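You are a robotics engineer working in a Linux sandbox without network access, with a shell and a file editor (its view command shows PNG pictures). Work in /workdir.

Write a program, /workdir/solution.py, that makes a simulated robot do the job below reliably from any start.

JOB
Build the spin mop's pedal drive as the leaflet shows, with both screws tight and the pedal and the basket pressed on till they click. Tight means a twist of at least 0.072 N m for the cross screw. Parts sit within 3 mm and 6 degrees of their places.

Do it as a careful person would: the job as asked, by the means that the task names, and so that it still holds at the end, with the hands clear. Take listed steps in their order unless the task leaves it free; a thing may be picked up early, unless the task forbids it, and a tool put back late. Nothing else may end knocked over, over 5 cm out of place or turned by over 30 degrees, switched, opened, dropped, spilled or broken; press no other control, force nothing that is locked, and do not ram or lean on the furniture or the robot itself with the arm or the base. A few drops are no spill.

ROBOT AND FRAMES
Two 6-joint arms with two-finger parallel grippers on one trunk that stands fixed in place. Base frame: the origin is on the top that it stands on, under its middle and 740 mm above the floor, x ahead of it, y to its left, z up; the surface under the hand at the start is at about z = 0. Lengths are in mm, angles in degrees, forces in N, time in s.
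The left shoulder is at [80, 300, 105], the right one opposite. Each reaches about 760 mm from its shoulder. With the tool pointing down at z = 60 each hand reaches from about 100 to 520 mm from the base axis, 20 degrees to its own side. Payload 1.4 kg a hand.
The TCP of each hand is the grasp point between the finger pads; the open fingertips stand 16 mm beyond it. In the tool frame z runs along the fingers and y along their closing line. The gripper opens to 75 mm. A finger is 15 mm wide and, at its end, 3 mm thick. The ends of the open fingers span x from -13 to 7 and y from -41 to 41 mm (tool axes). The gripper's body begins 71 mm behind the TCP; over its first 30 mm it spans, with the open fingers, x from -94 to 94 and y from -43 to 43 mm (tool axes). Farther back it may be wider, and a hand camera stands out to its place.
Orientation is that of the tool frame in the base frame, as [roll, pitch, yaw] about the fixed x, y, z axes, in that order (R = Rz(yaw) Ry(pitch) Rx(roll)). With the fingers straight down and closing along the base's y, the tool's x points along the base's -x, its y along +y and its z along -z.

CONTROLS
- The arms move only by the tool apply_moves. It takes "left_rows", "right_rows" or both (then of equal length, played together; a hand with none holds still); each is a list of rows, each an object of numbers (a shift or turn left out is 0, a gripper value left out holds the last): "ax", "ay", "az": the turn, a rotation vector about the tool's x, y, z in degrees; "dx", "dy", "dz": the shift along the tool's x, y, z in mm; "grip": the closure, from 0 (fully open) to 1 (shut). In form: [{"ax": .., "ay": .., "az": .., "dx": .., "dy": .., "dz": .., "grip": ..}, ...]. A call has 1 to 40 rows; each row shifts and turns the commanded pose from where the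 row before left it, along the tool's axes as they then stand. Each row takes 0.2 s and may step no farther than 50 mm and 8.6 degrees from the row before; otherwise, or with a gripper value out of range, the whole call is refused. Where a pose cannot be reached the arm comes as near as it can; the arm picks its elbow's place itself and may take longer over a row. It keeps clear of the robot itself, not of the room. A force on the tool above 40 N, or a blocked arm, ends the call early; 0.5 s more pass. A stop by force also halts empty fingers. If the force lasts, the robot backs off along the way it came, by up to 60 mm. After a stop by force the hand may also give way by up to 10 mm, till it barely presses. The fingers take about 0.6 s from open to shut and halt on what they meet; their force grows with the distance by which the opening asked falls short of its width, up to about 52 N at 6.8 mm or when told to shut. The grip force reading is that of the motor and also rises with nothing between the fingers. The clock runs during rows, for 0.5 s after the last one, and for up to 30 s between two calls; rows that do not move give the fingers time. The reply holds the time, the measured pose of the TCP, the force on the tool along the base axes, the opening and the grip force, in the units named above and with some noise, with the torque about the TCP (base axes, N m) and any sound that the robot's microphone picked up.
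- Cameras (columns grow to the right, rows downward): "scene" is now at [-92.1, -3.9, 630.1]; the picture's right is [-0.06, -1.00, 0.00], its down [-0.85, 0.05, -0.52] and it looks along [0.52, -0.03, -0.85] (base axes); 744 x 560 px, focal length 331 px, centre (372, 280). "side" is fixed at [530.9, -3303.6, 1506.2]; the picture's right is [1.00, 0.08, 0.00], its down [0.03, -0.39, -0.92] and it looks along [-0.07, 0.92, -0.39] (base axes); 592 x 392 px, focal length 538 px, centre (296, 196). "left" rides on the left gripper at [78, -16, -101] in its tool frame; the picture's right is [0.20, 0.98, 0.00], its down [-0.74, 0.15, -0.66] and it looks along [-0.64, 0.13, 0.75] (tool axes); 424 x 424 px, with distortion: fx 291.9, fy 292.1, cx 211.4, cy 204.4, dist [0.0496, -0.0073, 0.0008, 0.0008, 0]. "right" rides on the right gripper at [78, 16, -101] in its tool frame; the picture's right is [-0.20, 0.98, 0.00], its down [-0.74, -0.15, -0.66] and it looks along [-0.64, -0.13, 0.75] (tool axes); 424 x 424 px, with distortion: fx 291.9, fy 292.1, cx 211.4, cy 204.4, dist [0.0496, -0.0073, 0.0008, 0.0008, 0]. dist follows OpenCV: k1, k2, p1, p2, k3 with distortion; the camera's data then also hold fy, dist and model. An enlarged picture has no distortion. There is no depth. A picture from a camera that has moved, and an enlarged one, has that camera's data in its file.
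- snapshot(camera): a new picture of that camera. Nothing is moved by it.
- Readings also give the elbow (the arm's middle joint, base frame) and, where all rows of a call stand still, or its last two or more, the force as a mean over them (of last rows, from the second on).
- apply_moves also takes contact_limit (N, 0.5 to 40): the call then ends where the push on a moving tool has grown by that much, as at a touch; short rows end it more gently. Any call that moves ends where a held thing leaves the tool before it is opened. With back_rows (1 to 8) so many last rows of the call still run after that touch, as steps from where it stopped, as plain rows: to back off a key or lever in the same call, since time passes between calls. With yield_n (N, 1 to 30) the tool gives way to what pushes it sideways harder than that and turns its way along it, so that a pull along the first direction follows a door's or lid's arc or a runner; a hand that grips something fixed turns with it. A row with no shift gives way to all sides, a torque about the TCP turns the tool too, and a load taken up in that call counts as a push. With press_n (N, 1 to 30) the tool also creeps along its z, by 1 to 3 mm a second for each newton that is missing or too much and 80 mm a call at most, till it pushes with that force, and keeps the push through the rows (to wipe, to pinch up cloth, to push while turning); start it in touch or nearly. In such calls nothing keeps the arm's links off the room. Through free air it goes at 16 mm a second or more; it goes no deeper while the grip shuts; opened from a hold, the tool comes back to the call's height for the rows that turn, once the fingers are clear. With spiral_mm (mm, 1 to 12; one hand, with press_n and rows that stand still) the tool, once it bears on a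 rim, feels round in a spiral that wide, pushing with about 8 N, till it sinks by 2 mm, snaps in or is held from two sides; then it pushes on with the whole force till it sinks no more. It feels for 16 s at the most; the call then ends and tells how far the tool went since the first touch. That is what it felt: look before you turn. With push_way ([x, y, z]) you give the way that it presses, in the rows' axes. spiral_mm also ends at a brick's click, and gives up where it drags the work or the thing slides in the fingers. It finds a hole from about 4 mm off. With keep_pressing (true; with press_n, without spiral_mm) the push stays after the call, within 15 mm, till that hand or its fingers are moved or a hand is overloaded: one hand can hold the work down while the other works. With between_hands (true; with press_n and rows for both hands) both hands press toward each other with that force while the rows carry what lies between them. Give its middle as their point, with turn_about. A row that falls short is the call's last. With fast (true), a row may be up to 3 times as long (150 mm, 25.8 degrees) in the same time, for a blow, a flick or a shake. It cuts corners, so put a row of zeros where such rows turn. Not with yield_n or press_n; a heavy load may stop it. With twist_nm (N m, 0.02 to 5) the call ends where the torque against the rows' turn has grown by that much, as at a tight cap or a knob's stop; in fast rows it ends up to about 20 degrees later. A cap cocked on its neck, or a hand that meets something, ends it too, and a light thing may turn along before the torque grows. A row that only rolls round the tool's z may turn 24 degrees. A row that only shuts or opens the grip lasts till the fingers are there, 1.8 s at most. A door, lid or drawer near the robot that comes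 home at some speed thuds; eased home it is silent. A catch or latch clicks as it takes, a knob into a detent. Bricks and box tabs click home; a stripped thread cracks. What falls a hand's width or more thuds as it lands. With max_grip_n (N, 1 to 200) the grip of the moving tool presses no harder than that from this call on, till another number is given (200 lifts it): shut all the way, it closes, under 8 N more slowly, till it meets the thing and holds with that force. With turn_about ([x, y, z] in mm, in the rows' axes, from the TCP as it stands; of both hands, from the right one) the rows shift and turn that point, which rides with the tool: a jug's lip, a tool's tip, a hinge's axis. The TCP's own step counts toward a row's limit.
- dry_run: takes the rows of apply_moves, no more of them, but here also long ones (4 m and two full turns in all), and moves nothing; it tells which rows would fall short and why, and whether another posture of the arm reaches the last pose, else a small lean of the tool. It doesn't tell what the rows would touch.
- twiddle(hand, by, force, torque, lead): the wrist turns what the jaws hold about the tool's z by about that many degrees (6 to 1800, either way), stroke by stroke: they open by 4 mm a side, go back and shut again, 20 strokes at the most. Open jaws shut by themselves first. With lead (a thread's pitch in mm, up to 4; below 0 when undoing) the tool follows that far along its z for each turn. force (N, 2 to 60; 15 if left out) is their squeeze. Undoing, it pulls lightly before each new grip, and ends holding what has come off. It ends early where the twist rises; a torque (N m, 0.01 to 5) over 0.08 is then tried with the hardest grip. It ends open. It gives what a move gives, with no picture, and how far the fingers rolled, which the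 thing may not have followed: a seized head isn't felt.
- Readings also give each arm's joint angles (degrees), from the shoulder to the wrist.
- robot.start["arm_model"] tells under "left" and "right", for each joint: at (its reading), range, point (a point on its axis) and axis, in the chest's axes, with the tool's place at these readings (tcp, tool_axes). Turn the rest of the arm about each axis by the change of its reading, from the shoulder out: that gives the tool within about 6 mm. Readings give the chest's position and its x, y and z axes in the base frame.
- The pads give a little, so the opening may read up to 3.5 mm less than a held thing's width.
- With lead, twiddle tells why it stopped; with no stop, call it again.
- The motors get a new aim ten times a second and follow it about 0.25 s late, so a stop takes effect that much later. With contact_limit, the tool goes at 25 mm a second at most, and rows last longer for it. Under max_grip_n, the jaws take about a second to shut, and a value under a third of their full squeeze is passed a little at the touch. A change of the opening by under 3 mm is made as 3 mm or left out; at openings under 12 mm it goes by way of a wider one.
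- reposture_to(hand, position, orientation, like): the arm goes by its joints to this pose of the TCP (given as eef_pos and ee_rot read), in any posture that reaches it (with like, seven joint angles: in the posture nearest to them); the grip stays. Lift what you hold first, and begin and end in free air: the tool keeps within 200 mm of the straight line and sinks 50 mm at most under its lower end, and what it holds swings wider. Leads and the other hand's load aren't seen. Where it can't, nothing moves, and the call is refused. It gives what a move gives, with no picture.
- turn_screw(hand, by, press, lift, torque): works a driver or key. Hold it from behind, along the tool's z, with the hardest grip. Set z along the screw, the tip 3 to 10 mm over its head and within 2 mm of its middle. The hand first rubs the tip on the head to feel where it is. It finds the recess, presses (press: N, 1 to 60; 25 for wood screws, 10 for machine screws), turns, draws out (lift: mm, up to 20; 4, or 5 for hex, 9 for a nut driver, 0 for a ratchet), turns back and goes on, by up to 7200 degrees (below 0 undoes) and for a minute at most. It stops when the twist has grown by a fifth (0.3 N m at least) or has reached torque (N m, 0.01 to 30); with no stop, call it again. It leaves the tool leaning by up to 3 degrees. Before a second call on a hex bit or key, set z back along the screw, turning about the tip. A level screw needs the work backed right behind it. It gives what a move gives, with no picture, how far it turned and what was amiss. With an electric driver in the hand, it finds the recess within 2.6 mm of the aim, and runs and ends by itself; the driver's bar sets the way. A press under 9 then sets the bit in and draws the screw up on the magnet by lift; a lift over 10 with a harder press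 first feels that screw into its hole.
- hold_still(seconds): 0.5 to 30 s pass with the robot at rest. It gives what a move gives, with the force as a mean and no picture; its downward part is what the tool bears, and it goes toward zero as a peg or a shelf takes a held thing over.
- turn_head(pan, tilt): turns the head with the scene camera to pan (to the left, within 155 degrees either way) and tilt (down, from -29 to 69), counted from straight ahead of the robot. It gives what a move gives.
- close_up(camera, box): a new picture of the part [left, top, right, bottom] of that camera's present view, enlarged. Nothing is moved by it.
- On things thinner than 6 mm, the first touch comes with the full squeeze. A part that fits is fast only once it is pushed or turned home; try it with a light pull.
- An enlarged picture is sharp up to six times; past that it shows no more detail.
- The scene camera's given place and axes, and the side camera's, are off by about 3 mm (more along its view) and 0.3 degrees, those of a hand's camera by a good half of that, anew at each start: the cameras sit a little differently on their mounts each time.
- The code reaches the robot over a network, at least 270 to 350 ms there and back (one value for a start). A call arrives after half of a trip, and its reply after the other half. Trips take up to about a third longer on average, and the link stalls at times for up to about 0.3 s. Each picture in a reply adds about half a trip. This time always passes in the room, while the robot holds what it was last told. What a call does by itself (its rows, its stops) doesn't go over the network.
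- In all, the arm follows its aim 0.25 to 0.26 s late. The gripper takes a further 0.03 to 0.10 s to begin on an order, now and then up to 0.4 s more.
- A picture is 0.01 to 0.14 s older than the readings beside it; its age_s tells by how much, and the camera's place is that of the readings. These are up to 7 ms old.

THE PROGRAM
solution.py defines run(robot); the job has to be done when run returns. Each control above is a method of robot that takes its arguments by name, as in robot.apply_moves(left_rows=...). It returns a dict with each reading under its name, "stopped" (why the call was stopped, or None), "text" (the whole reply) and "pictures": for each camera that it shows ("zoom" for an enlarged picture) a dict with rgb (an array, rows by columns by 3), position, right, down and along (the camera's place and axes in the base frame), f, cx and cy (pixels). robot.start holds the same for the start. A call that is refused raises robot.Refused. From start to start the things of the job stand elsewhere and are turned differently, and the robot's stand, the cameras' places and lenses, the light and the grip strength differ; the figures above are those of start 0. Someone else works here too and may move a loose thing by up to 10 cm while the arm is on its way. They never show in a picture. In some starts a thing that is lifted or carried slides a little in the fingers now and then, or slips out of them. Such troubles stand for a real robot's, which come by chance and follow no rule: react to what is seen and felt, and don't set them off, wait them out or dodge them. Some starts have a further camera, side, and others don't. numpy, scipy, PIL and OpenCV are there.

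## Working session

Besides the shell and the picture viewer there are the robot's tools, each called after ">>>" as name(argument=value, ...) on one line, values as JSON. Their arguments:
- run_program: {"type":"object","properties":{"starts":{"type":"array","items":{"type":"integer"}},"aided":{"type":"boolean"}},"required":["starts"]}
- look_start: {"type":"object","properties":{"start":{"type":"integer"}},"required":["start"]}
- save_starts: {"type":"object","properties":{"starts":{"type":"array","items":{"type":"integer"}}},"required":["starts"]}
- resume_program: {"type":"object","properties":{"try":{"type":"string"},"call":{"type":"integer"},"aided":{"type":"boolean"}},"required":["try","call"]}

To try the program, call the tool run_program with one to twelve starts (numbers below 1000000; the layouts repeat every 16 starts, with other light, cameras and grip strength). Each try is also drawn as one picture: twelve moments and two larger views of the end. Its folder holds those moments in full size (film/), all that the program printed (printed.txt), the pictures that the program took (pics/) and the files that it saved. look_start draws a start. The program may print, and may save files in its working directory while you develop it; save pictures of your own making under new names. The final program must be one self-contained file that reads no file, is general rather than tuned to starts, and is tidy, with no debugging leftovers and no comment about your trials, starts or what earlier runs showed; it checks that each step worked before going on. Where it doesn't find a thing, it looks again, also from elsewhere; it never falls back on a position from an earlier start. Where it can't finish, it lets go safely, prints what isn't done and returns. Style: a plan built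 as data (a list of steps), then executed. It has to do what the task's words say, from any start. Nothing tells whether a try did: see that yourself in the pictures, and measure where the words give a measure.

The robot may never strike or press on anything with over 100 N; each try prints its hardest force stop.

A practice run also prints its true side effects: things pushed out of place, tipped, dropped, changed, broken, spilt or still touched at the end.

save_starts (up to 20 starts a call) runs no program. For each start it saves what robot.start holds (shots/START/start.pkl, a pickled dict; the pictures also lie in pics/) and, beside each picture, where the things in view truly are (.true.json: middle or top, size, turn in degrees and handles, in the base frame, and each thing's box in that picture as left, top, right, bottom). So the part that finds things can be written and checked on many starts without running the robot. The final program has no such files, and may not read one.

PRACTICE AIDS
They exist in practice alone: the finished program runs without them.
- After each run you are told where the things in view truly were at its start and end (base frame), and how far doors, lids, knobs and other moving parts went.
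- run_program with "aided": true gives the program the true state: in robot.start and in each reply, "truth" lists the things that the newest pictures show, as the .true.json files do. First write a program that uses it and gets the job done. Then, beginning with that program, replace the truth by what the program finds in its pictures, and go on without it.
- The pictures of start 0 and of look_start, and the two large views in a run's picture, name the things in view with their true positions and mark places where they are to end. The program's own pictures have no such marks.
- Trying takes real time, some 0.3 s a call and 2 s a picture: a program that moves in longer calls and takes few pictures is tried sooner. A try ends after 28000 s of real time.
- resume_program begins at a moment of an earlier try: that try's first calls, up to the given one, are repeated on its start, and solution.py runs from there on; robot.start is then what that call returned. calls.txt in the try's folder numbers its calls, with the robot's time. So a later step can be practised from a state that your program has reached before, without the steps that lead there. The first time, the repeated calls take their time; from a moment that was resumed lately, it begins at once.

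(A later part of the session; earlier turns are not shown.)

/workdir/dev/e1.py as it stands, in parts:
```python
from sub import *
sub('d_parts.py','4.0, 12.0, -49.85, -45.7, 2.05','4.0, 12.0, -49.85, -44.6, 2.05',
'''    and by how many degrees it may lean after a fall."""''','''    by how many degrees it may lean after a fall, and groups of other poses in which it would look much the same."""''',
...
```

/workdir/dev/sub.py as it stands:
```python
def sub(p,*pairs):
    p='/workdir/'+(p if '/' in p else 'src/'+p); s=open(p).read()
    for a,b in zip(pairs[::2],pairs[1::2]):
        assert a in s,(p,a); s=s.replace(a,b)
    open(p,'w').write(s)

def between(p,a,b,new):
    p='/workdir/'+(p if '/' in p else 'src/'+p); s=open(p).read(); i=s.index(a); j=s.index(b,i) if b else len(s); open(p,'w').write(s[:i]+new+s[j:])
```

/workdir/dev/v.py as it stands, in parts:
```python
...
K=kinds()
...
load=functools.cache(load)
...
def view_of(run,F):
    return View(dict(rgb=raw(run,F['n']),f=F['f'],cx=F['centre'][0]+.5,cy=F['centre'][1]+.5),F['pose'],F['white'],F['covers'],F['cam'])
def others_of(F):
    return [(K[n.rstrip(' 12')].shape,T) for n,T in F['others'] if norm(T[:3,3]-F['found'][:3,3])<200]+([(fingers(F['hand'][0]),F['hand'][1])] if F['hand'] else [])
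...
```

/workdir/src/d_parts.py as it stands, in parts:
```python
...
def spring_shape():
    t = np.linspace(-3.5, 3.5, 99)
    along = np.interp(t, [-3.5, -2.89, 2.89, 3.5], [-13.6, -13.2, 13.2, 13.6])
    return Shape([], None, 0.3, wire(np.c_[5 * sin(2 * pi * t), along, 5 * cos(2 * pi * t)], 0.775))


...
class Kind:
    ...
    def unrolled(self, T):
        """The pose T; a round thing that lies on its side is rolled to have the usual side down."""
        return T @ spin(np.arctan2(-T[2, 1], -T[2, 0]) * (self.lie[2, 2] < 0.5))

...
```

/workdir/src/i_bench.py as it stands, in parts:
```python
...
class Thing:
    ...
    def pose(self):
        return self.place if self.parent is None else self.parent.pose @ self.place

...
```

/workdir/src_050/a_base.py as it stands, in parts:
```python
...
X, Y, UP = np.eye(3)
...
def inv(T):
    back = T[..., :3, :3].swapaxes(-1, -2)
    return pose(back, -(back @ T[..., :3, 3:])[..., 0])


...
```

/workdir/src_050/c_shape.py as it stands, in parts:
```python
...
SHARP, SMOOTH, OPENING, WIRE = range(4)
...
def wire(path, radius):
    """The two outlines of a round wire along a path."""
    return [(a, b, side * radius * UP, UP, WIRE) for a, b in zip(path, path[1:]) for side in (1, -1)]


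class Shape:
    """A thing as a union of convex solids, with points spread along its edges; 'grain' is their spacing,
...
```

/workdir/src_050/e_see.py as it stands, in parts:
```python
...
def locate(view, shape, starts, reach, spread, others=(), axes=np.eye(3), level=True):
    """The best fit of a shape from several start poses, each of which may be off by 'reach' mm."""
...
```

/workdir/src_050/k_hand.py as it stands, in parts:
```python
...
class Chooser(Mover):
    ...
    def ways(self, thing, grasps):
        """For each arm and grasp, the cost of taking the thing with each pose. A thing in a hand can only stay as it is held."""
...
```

View /workdir/pics/a.png

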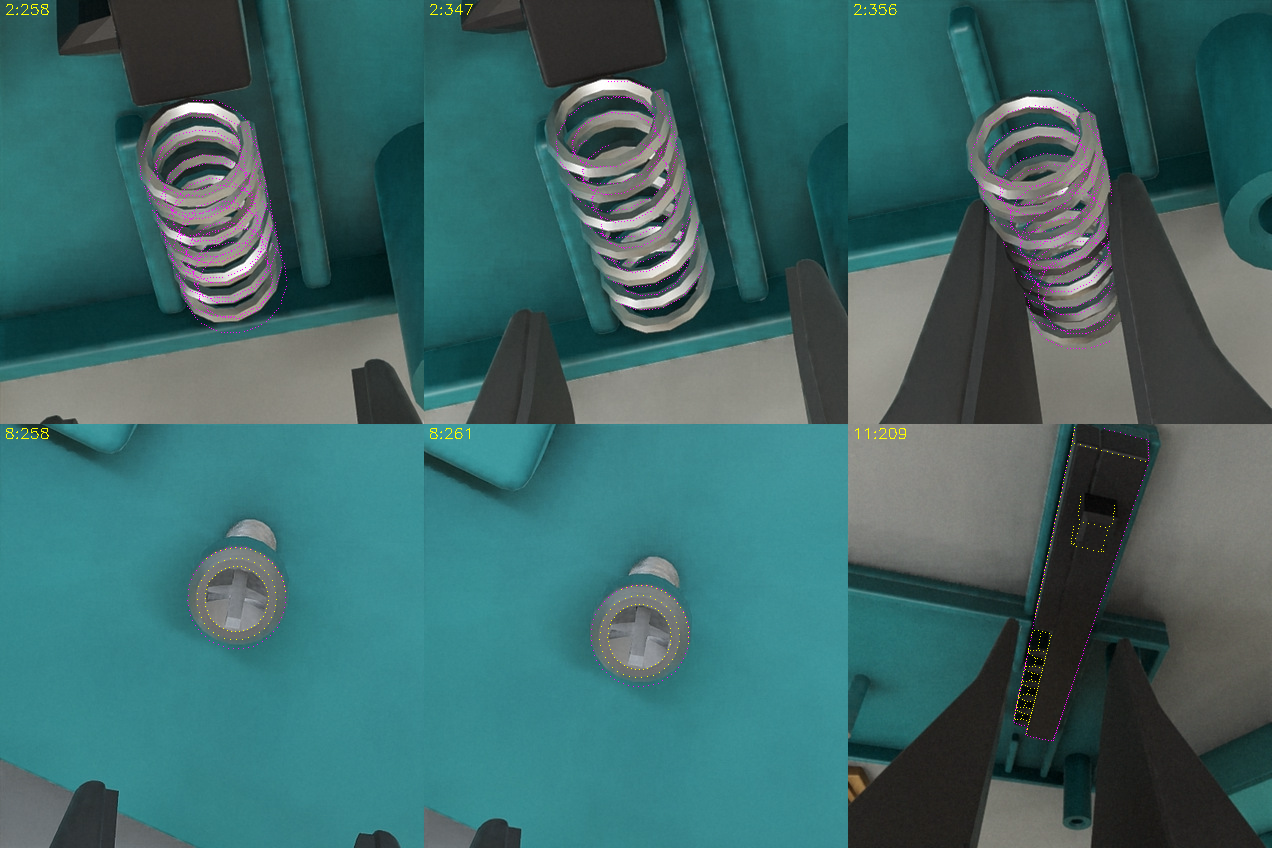

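```bash
cd /workdir; sed -n '/^class Edges/,/def search/p' src/e_see.py; sed -n '/^def wire/,/^$/p' src/c_shape.py; sed -n '/def marks/,/^$/p' src/c_shape.py; grep -n "GAP" src/*.py | cut -c1-170; sed -n '/def crowded/,/^$/p' src/k_hand.py
```

```text
class Edges:
    """The edge points of a shape at the pose T that a view shows, given other things that may hide them."""

    def __init__(self, view, shape, T, others=(), most=500):
        self.view, self.shape = view, shape
        points, tangents, n1, n2, kind = shape.marks
        eye = carry(inv(T), view.pose[:3, 3])
        ways = unit(eye - points)
        f1, f2 = (n1 * ways).sum(1), (n2 * ways).sum(1)
        contour = np.where(kind == WIRE, True, (f1 * f2 < 0) & (kind != OPENING))
        use = contour | np.where(kind == OPENING, f2 > 0.2, (f1 > 0) & (f2 > 0) & (kind == SHARP))
        use &= np.abs((tangents * ways).sum(1)) < 0.97
        pick = np.flatnonzero(use)
        pick = pick[np.linspace(0, len(pick) - 1, min(len(pick), 3 * most)).astype(int)]
        points, tangents, n1, n2, kind, ways, contour = (x[pick] for x in (points, tangents, n1, n2, kind, ways, contour))
        outward = unit(np.cross(tangents, ways))
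        outward *= np.sign(np.where(kind == WIRE, n1[:, 2], (outward * (n1 + n2)).sum(1)) + 1e-9)[:, None]
        points = points + outward * np.abs(n1[:, 2:]) * (kind == WIRE)[:, None]
        lifted = points + 0.12 * outward * contour[:, None] + 0.3 * ways
        shown = ~shape.hides(lifted, ways)
        whole = shown.sum()
        shown &= view.shows(view.project(carry(T, points)))
        for other, place in others:
            into = inv(place) @ T
            shown[shown] = ~other.hides(carry(into, lifted[shown]), ways[shown] @ into[:3, :3].T)
        self.share = shown.sum() / max(whole, 1)
        keep = np.flatnonzero(shown)
        keep = keep[np.linspace(0, len(keep) - 1, min(len(keep), most)).astype(int)]
        self.index = pick[keep]
        self.points, self.tangents, self.outward = points[keep], tangents[keep], outward[keep]
        gap = 0.2 + 2.5 * norm(eye - shape.centre) / view.f
        self.outline = contour[keep] & ~shape.hides(self.points + gap * self.outward + 60 * ways[keep], -ways[keep])

    def drawn(self, local):
        """Pixels and outward normals of the points, with the shape at this pose in the camera's frame."""
        at = self.view.pixel(carry(local, self.points))
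        along = self.view.pixel(carry(local, self.points + 0.1 * self.tangents)) - at
        normal = unit(along[:, ::-1] * [1, -1])
        out = self.view.pixel(carry(local, self.points + 0.1 * self.outward)) - at
        return at, normal * np.sign((normal * out).sum(1) + 1e-12)[:, None]

    def search(self, local, reach):
def wire(path, radius):
    """The two outlines of a round wire along a path."""
    return [(a, b, side * radius * UP, UP, WIRE) for a, b in zip(path, path[1:]) for side in (1, -1)]

    def marks(self):
        """Of each edge point: its place, its tangent, the normals of its two faces and its kind."""
        rows = self.spread([edge for solid in self.solids for edge in solid.edges])
        n1, n2 = rows[:, 6:9], rows[:, 9:12]
        buried = np.zeros(len(rows), bool)
        for way, solid in product((n1 - 0.5 * n2, n2 - 0.5 * n1, n1 + n2), self.solids):
            buried |= solid.contains(rows[:, :3] + 0.05 * way)
        rows = np.r_[rows[~buried], self.spread(self.lines)]
        return rows[:, :3], rows[:, 3:6], rows[:, 6:9], rows[:, 9:12], rows[:, 12]

src/k_hand.py:37:    GAP, LET_GO, DETOUR = 5.0, 2.0, 4.0
src/k_hand.py:52:            costs[can] += self.crowded(arm, self.obstacles(arm, thing), tools[can], looks[can], grasp.width + 2 * self.GAP)
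src/l_hand.py:62:        pinch, width = carry(inv(hold.tool), grasp.centre), grasp.width + 2 * self.GAP
src/l_hand.py:90:            self.withdraw(arm, thing, self.GAP)
src/n_screw.py:111:                self.withdraw(arm, screw, self.GAP)
    def crowded(self, arm, obstacles, tools, others, width):
        """The cost of having little room at these poses and on the way to the other ones."""
        ends = arm.joints_for(tools), arm.joints_for(others)
        room = np.min([self.room(arm, obstacles, ends[0] + share * (ends[1] - ends[0]), width) for share in (0, 0.4, 1)], axis=0)
        return np.where(room > -7, np.exp(-np.maximum(room, -7) / 2.5), np.inf)
```

```bash
cd /workdir; sed -n '/^class Shape/,/def marks/p' src/c_shape.py; sed -n '/def spread/,/^$/p;/def hides(self, p/,/^$/p' src/c_shape.py | tail -22
```

```text
class Shape:
    """A thing as a union of convex solids, with points spread along its edges; 'grain' is their spacing,
    and 'flaw' how far the solids may be from the real thing."""

    def __init__(self, solids, colour, grain, lines=(), flaw=None):
        self.solids, self.colour, self.grain, self.lines = solids, colour, grain, list(lines)
        self.flaw = flaw or (0.1 if colour else 0.3)
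        self.corners = np.concatenate([s.corners for s in solids] + [line[:2] for line in lines])
        self.centre = (self.corners.min(0) + self.corners.max(0)) / 2
        self.radius = norm(self.corners - self.centre, axis=1).max()
        self.centres, self.radii = np.reshape([s.centre for s in solids], (-1, 3)), np.array([s.radius for s in solids])

    def spread(self, edges):
        rows = []
        for a, b, n1, n2, kind in edges:
            n = max(1, round(norm(b - a) / self.grain))
            rows.append(np.c_[a + np.outer((np.arange(n) + 0.5) / n, b - a), np.tile(np.r_[unit(b - a), n1, n2, kind], (n, 1))])
        return np.concatenate(rows + [np.zeros((0, 13))])

    @cached_property
    def marks(self):
        """Whether the ray from each point along its way meets the solid."""
        gap, rate = self.offsets - points @ self.normals.T, ways @ self.normals.T
        t = gap / np.where(np.abs(rate) < 1e-9, 1e-9, rate)
        return np.where(rate <= -1e-9, t, 0).max(1) < np.where(rate > -1e-9, t, np.inf).min(1) - 0.02

    def spread(self, edges):
        rows = []
        for a, b, n1, n2, kind in edges:
            n = max(1, round(norm(b - a) / self.grain))
            rows.append(np.c_[a + np.outer((np.arange(n) + 0.5) / n, b - a), np.tile(np.r_[unit(b - a), n1, n2, kind], (n, 1))])
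        return np.concatenate(rows + [np.zeros((0, 13))])

    def hides(self, points, ways):
        hidden = np.zeros(len(points), bool)
        along = ways @ self.centres.T - (points * ways).sum(1)[:, None]
        apart = (points ** 2).sum(1)[:, None] - 2 * points @ self.centres.T + (self.centres ** 2).sum(1)
        near = (apart - along ** 2 < self.radii ** 2) & (along > -self.radii)
        for k in np.flatnonzero(near.any(0)):
            rays = np.flatnonzero(near[:, k] & ~hidden)
            hidden[rays] = self.solids[k].hides(points[rays], ways[rays])
        return hidden
```

```bash
cd /workdir/dev; python - <<'EOF'
from sub import *
between('c_shape.py','def wire(','\n\n\n','@@')
sub('c_shape.py','@@\n\n\n','')
sub('c_shape.py','''    def hides(self, points, ways):
        hidden = np.zeros(len(points), bool)
        along = ways @ self.centres.T - (points * ways).sum(1)[:, None]
        apart = (points ** 2).sum(1)[:, None] - 2 * points @ self.centres.T + (self.centres ** 2).sum(1)
        near = (apart - along ** 2 < self.radii ** 2) & (along > -self.radii)
''','''    def grazes(self, points, ways):
        """Whether the ray from each point along its way meets each of the balls that the shape lies in."""
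        along = ways @ self.centres.T - (points * ways).sum(1)[:, None]
        apart = (points ** 2).sum(1)[:, None] - 2 * points @ self.centres.T + (self.centres ** 2).sum(1)
        return (apart - along ** 2 < self.radii ** 2) & (along > -self.radii)

    def hides(self, points, ways):
        hidden, near = np.zeros(len(points), bool), self.grazes(points, ways)
''','''            hidden[rays] = self.solids[k].hides(points[rays], ways[rays])
        return hidden
''','''            hidden[rays] = self.solids[k].hides(points[rays], ways[rays])
        return hidden


class Wire(Shape):
    """A round metal wire along a path; it has an outline on either side."""

    def __init__(self, path, radius, grain):
        super().__init__([], None, grain, [(a, b, side * radius * UP, UP, WIRE) for a, b in zip(path, path[1:]) for side in (1, -1)])
        self.centres, self.radii = np.concatenate(np.linspace(path[:-1], path[1:], 3, endpoint=False)).astype(np.float32), radius

    def hides(self, points, ways):
        return self.grazes(np.float32(points + 3 * ways), np.float32(ways)).any(1)
''')
sub('d_parts.py','return Shape([], None, 0.3, wire(np.c_[5 * sin(2 * pi * t), along, 5 * cos(2 * pi * t)], 0.775))','return Wire(np.c_[5 * sin(2 * pi * t), along, 5 * cos(2 * pi * t)], 0.775, 0.3)')
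EOF
cat > t93.py <<'EOF'
from v import *
k=K['spring']; S=k.shape
def full(v,F,starts=None):
    o=others_of(F); st=F['starts'] if starts is None else starts
    fits=[locate(v,S,st,F['reach'],F['spread'],o,F['axes'],not F['held'])]
    fits+=[locate(v,S,fits[0].pose@s,7,F['spread'],o,F['axes'],not F['held']) for s in k.likenesses]
    return max(fits,key=lambda f:f.merit).unrolled(st[0][:3,2])
if __name__=='__main__':
  for run in sys.argv[1:]:
    L=load(run); print(run)
    for F in L['fits']:
        if F['name']=='spring' and F['cam']!='scene':
            t0=time.time(); f=full(view_of(run,F),F); H=F['hand'][1] if F['held'] else min([T for n,T in F['others'] if n in('housing','rest')],key=lambda T:norm(T[:2,3]-f.pose[:2,3]))
            d=lambda T:'%5.1f %5.1f %5.1f %3.0f'%(*(inv(H)@T)[:3,3],degrees(np.arcsin((inv(H)@T)[2,1])))
            print(F['n'],'H' if F['held'] else ' ','%.2f'%np.mean(F['merit'][:2]),d(F['found']),'-> %.2f/%.2f'%(f.outline,f.edges),d(f.pose),'%.1fs'%(time.time()-t0))
EOF
python t93.py 051_start2
```

```text
051_start2
188   0.73   1.3  -0.1  11.3  -0 -> 0.87/0.87   1.4  -0.5  11.2  -0 0.4s
191   0.69   1.2   0.7  11.9   0 -> 0.88/0.87   1.2   0.7  11.9   0 0.4s
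201 H 0.68   2.5   0.1  14.9 -24 -> 0.91/0.88   1.7   0.1  15.1 -24 0.4s
204 H 0.72   1.5   0.1  15.3 -25 -> 0.94/0.91   1.9   0.0  15.0 -25 0.4s
226   0.56 -51.8  25.0  14.2  17 -> 0.53/0.52 -52.4  28.8  10.6   0 0.5s
231   0.60 -52.2  25.5  16.4  18 -> 0.67/0.66 -52.0  26.4  15.6  19 0.6s
236   0.56 -51.7  25.9  15.1  19 -> 0.85/0.83 -51.5  26.7  14.6  22 0.6s
241   0.57 -52.0  25.7  15.8  19 -> 0.86/0.84 -51.6  26.7  14.5  22 0.6s
246   0.52 -51.7  24.9  14.7  36 -> 0.63/0.57 -52.0  25.8  12.0  34 0.5s
251   0.60 -51.6  25.0  15.0  20 -> 0.75/0.76 -51.5  26.4  14.4  22 0.6s
258   0.57 -51.6  28.7  13.9  20 -> 0.63/0.64 -51.3  30.8  10.9  16 0.5s
284   0.55 -53.0  33.2  11.4  15 -> 0.61/0.60 -53.2  31.3  11.8  15 0.5s
289   0.60 -56.2  27.5  10.1  14 -> 0.59/0.60 -56.3  27.5  10.0  14 0.5s
294   0.53 -51.5  31.4  11.1  30 -> 0.47/0.47 -49.5  27.3   9.6   1 0.5s
301   0.54 -51.1  35.6   8.2  14 -> 0.62/0.58 -51.6  33.7   9.8  15 0.4s
327   0.63 -51.8  35.8   8.9  19 -> 0.65/0.60 -51.5  30.0  10.1  34 0.5s
332   0.52 -49.0  28.9  12.6  21 -> 0.60/0.60 -47.0  29.9  11.6  21 0.5s
337   0.72 -51.7  33.2  12.6  22 -> 0.77/0.78 -51.5  33.3  12.4  22 0.5s
344   0.73 -51.6  26.5  14.7  22 -> 0.88/0.85 -51.6  26.7  14.7  22 0.4s
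347   0.62 -50.6  33.0   5.1  22 -> 0.69/0.69 -51.6  30.3  13.3  22 0.4s
356 H 0.61   2.2  -0.0  12.1 -23 -> 0.62/0.57  -0.7  -0.9  17.3 -23 0.5s
359 H 0.73   3.1   0.0  11.1 -23 -> 0.65/0.69  -4.5  -1.2  21.0 -20 0.5s
371 H 0.69   3.1  -0.0  11.2 -24 -> 0.62/0.61   1.3  -0.5  14.0 -25 0.5s
381 H 0.67   3.1  -0.0  11.2 -24 -> 0.85/0.87   3.3  -0.0  11.1 -24 0.5s
391 H 0.67   3.5  -0.1  10.9 -25 -> 0.85/0.87   3.3  -0.1  10.9 -25 0.5s
404 H 0.71   3.3  -0.1  10.9 -25 -> 0.84/0.84   3.6  -0.0  10.7 -25 0.5s
414 H 0.68   3.2  -0.0  10.8 -25 -> 0.86/0.86   3.4  -0.1  10.8 -25 0.5s
423 H 0.71   3.1  -0.1  10.9 -25 -> 0.89/0.87   3.3  -0.1  10.9 -25 0.5s
437 H 0.73   3.3  -0.1  10.7 -26 -> 0.71/0.64  -0.5  -0.9  16.4 -26 0.5s
441 H 0.71   2.9  -0.1  10.8 -26 -> 0.91/0.91   3.3  -0.1  10.7 -26 0.4s
453   0.76  57.1 118.5   5.2  -0 -> 0.86/0.87  57.4 118.2   5.4  -0 0.5s
453   0.76  57.1 118.5   5.2  -0 -> 0.87/0.87  57.1 118.5   5.3  -0 0.4s
453   0.76  57.1 118.5   5.2  -0 -> 0.88/0.83  57.0 118.6   5.4  -0 0.6s
485   0.76  42.1 107.4   5.1  -0 -> 0.88/0.86  42.1 107.4   5.1  -0 0.5s
485   0.77  42.1 107.4   5.2  -0 -> 0.89/0.87  42.1 107.4   5.1  -0 0.4s
485   0.76  42.1 107.4   5.1  -0 -> 0.88/0.86  42.1 107.5   5.1  -0 0.6s
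487   0.73  42.2 106.8   5.7  -0 -> 0.90/0.88  42.3 106.8   5.8  -0 0.4s
487   0.73  42.2 106.8   5.7  -0 -> 0.89/0.89  42.3 106.8   5.7  -0 0.4s
487   0.73  42.2 106.8   5.7  -0 -> 0.90/0.87  42.3 106.8   5.7  -0 0.5s
497 H 0.67  -0.4  -0.0  15.8 -23 -> 0.93/0.88  -1.3  -0.0  16.2 -23 0.4s
500 H 0.70  -0.4  -0.0  15.8 -23 -> 0.90/0.90  -1.3  -0.0  16.2 -23 0.4s
516   0.78 -51.4  28.2   9.9  -0 -> 0.94/0.90 -51.4  28.3  10.0  -0 0.5s
```

```bash
cd /workdir && ls && wc -l src/*.py && ls dev | head -150
```

```text
dev
k0.py
mont.py
old
pics
runs
shots
solution.py
src
src_041
src_042
src_043
src_043b
src_044
src_045
src_047
src_048
src_049
src_050
start0
   114 src/a_base.py
    61 src/b_kin.py
   148 src/c_shape.py
   230 src/d_parts.py
   310 src/e_see.py
    95 src/f_body.py
   103 src/g_model.py
   257 src/h_arm.py
   379 src/i_bench.py
   178 src/j_move.py
   123 src/k_hand.py
   168 src/l_hand.py
   373 src/m_job.py
   252 src/n_screw.py
    87 src/o_work.py
    32 src/y_plan.py
    11 src/z_run.py
  2921 total
ba.py
bp.py
build.py
c.py
cal.pkl
cal.py
d1.txt
d2.txt
drv.pkl
drvx.npy
dry.py
dry.sh
dry2.py
e1.py
e2.py
e3.py
e4.py
e5.py
e6.py
ed1.py
ed2.py
ed3.py
ed4.py
ed5.py
ed6.py
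ed7.py
fit64.npy
fr.py
geo.py
hook.py
kc.py
kc2.py
kin0.py
lg.sh
lib.py
m1.py
m10.py
m11.py
m12.py
m13.py
m14.py
m15.py
m16.py
m17.py
m18.py
m19.py
m2.py
m3.py
m4.py
m5.py
m6.py
m7.py
m8.py
m9.py
mem.py
parts.pkl
parts.py
parts2.pkl
parts2.py
parts3.pkl
parts3.py
plan.py
poses.pkl
poses2.pkl
probe.npz
rt.py
s1.py
s2.py
s3.py
s4.py
s5.py
s6.py
s7.py
s8.py
simtest.py
springs.pkl
sub.py
t1.py
t10.py
t11.py
t12.py
t13.py
t14.py
t15.py
t16.py
t17.py
t18.py
t19.py
t2.py
t20.py
t22.py
t23.py
t24.py
t25.py
t26.py
t3.py
t30.py
t31.py
t32.py
t33.py
t34.py
t35.py
t36.py
t37.py
t4.py
t40.py
t41.py
t42.py
t43.py
t44.py
t45.py
t46.py
t47.py
t48.py
t5.py
t50.py
t51.py
t52.py
t53.py
t54.py
t55.py
t56.py
t57.py
t58.py
t59.py
t6.py
t60.py
t61.py
t62.py
t63.py
t64.py
t65.py
t66.py
t67.py
t68.py
t69.py
t7.py
t70.py
t71.py
t72.py
t73.py
t74.py
t75.py
t76.py
t77.py
t78.py
t8.py
t80.py
t81.py
t82.py
```

```bash
cd /workdir && cat src/l_hand.py
```

```text
# ---------------------------------------------------------------- taking and setting down

class Lost(Trouble):
    """A thing is not where it was thought to be."""

    def __init__(self, thing):
        super().__init__(f"the {thing.name} is not where it was seen")
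        self.thing = thing


class Missing(Trouble):
    """A thing was not found in any view."""


class Handler(Chooser):
    """Picks things up and brings them somewhere."""
    IN_HAND, ASTRAY = doubt([1.2, 0.5, 1.0], [1.5, 3, 3]), doubt([2, 2, 2], 4)

    def in_sight(self, arm, thing, tool):
        """The share of the thing's edges that the hand's camera would have in sight with the tool at this pose."""
        lens = self.lenses[arm.hand]
        lens.pose = tool @ self.model.mount(arm.hand)
        others = [(fingers(arm.width), tool)] + ([(arm.load.kind.shape, tool @ arm.load.place)] if arm.load else [])
        others += [(rider.kind.shape, rider.pose) for rider in self.known(thing) if rider.root is thing]
        return Edges(lens, thing.kind.shape, thing.pose, others, 100).share

    def peephole(self, arm, thing, tool):
        """A posture near this pose of the tool from which the camera sees the thing past the load."""
        angles = np.arange(12) * pi / 6
        tools = np.concatenate([[tool]] + [shift(far * cos(angles), far * sin(angles), 4) @ tool for far in (40, 80, 120, 160)])
        q = arm.joints_for(tools)
        if self.in_sight(arm, thing, tool) > 0.25:
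            return q[0]
        can = np.flatnonzero(np.isfinite(strain(q)))
        can = can[self.room(arm, self.obstacles(arm), q[can], arm.width, arm.load) > 6] if len(can) else can
        return q[max(can, default=0, key=lambda k: min(self.in_sight(arm, thing, tools[k]), 0.4) - norm(tools[k] - tool) / 1000)]

    def see(self, arm, thing, reach):
        """Looks at a thing on the table, unless the fingers or their load hide it."""
        if self.in_sight(arm, thing, arm.pose) > 0.2 and not any(self.sight(arm.hand, thing, far) for far in (reach, 2 * reach + 6)):
            raise Lost(thing)

    def see_before_pick(self, arm, thing, reach):
        self.see(arm, thing.root, reach)
        if thing.parent:
            view = self.picture(arm.hand, thing.middle, thing.kind.shape.radius + 6)
            if not self.sight_rider(view, thing, [thing.pose], 3, self.ASTRAY):
                raise Lost(thing)

    def see_load(self, arm):
        """Finds how the load sits in the fingers."""
        thing = arm.load
        for reach, pivot, spread in ((3, 0, self.IN_HAND), (10, 16, 4 * self.IN_HAND)):
            view = self.picture(arm.hand, thing.middle, thing.kind.shape.radius + reach + 3)
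            if arm.grips and self.sight_rider(view, thing, thing.turned(arm.pose[:3, 1], pivot, 8), reach, spread):
                return
        arm.check_grip()

    def reach_for(self, thing, hold):
        """Brings the open fingers around the thing. Fingertips that are to be near the table feel their way down to it."""
        arm, grasp = hold.arm, hold.grasp
        pinch, width = carry(inv(hold.tool), grasp.centre), grasp.width + 2 * self.GAP
        self.acquaint(arm)
        thing.tried.append((arm.hand, thing.pose @ hold.tool))
        if (thing.pose @ hold.tool)[2, 0] < -0.45:
            self.travel(arm, self.vantage(arm, thing.middle, (170, 220)), width)
            self.see_before_pick(arm, thing, 12)
        self.travel(arm, arm.joints_for(backed_off(thing, thing.pose @ hold.tool, 30)), width, ALL_ROUND @ thing.pose @ hold.tool)
        self.see_before_pick(arm, thing, 12)
        arm.hover(thing.pose @ hold.tool, 14)
        self.see_before_pick(arm, thing, 4)
        target = thing.pose @ hold.tool
        arm.settle(target, pinch, within=0.6)
        if isinstance(grasp, LowGrasp):
            arm.sink(raised(target, -6), pinch, 1.0)
        else:
            arm.sink(target, pinch)
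        arm.relax()
        say('pick miss', carry(inv(target) @ arm.pose, pinch) - pinch)

    def seize(self, thing, hold):
        arm, grasp = hold.arm, hold.grasp
        self.reach_for(thing, hold)
        if thing.home is None:
            thing.home = thing.kind.resting(thing.pose)
        arm.grasp = grasp
        arm.set_fingers(0, grasp.force)
        say('closed', arm.width)
        if not arm.grips:
            self.withdraw(arm, thing, self.GAP)
            raise Trouble(f"the fingers missed the {thing.name}")
        held = inv(arm.pose) @ thing.pose
        twist = to_twist(held @ hold.tool)[3:] * [0, 1, 0]
        arm.load = thing
        thing.put(pose(at=carry(held, grasp.centre) * [1, 0, 1]) @ from_twist(np.r_[0, 0, 0, twist])
                  @ pose(at=-carry(inv(hold.tool), grasp.centre)) @ inv(hold.tool), arm)

    def pick(self, thing, hold):
        if hold.arm.load is not thing:
            self.seize(thing, hold)
            hold.arm.line(raised(hold.arm.pose, 25), 8)
            self.see_load(hold.arm)

    def withdraw(self, arm, thing, gap):
        arm.relax()
        arm.set_fingers(arm.grasp.width + 2 * gap)
        arm.rise(12)
        arm.line(backed_off(thing, arm.pose, 25), 6)

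    def let_go(self, arm, parent):
        thing, arm.load = arm.load, None
        thing.put(inv(parent.pose) @ thing.pose if parent else thing.kind.resting(thing.pose), parent)
        self.withdraw(arm, thing, self.LET_GO)

    def lay_down(self, arm, place):
        thing = arm.load
        self.travel(arm, arm.joints_for(raised(place, 40) @ inv(thing.place)), then=ALL_ROUND @ place @ inv(thing.place))
        self.see_load(arm)
        arm.hover(place @ inv(thing.place), 9)
        arm.sink(raised(place, -4) @ inv(thing.place), np.zeros(3), 1.0)
        self.let_go(arm, None)
        thing.tried.clear()
        self.see(arm, thing, 8)

    def put_aside(self, arm):
        """Lays the load on the handiest free place of the table."""
        thing = arm.load
        spots, room = self.free_spots(thing, 18)
        tools = spots @ inv(thing.place)
        costs = awkward(arm, tools, raised(tools, 40)) + np.exp(2 - room / 15) + norm(spots[:, :3, 3] - thing.middle, axis=1) / 300
        few = np.argsort(costs)[:min(200, np.isfinite(costs).sum())]
        if not len(few):
            raise Trouble(f"there is no room to lay the {thing.name} down")
        costs = costs[few] + self.crowded(arm, self.obstacles(arm), tools[few], raised(tools[few], 40), arm.width + 2 * self.LET_GO)
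        tried = list(thing.tried)
        self.lay_down(arm, spots[few[np.argmin(costs)]])
        thing.tried = tried

    def stand_up(self, thing):
        """Sets a toppled thing down so nearly upright that it rights itself."""
        upward = Rotation.from_rotvec(unit(np.cross(thing.pose[:3, 2], UP)) * (lean_of(thing.pose) - radians(22))).as_matrix()
        spots = self.dice.permutation(self.free_spots(thing, 12)[0])[:800]
        grasp = replace(thing.kind.grasps[0], depth=6.3, tilts=(50, -50, 57, -57, 64, -64, 70, -70))
        hold = self.choose_hold(thing, spots @ pose(upward @ thing.pose[:3, :3], 6 * UP), 40, grasp)
        say('stand up', hold.cost)
        if hold.arm is None:
            raise Trouble(f"no hand can stand the {thing.name} up")
        self.pick(thing, hold)
        self.lay_down(hold.arm, hold.goal)

    def fetch(self, thing, goals, lift, grasp):
        """Takes the thing in a hand so that it can get to one of the goals, by way of the table if need be."""
        if thing.askew and lean_of(thing.pose @ inv(thing.kind.lie)) > radians(60):
            self.stand_up(thing)
        relays = 0
        for _ in range(20):
            hold = self.choose_hold(thing, goals, lift, grasp)
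            relay = self.choose_relay(thing, goals, lift, grasp) if hold.cost > thing.kind.patience and relays < 2 else Hold(np.inf)
            say(thing.name, 'direct', hold.cost, 'relay', relay.cost)
            if hold.arm is None and relay.cost == np.inf:
                break
            with suppress(Barred):
                self.pick(thing, cheapest([hold, relay]))
                if hold.cost <= relay.cost:
                    return hold
                self.lay_down(relay.arm, relay.goal)
                relays += 1
        raise Trouble(f"no hand can bring the {thing.name} to its place")
```

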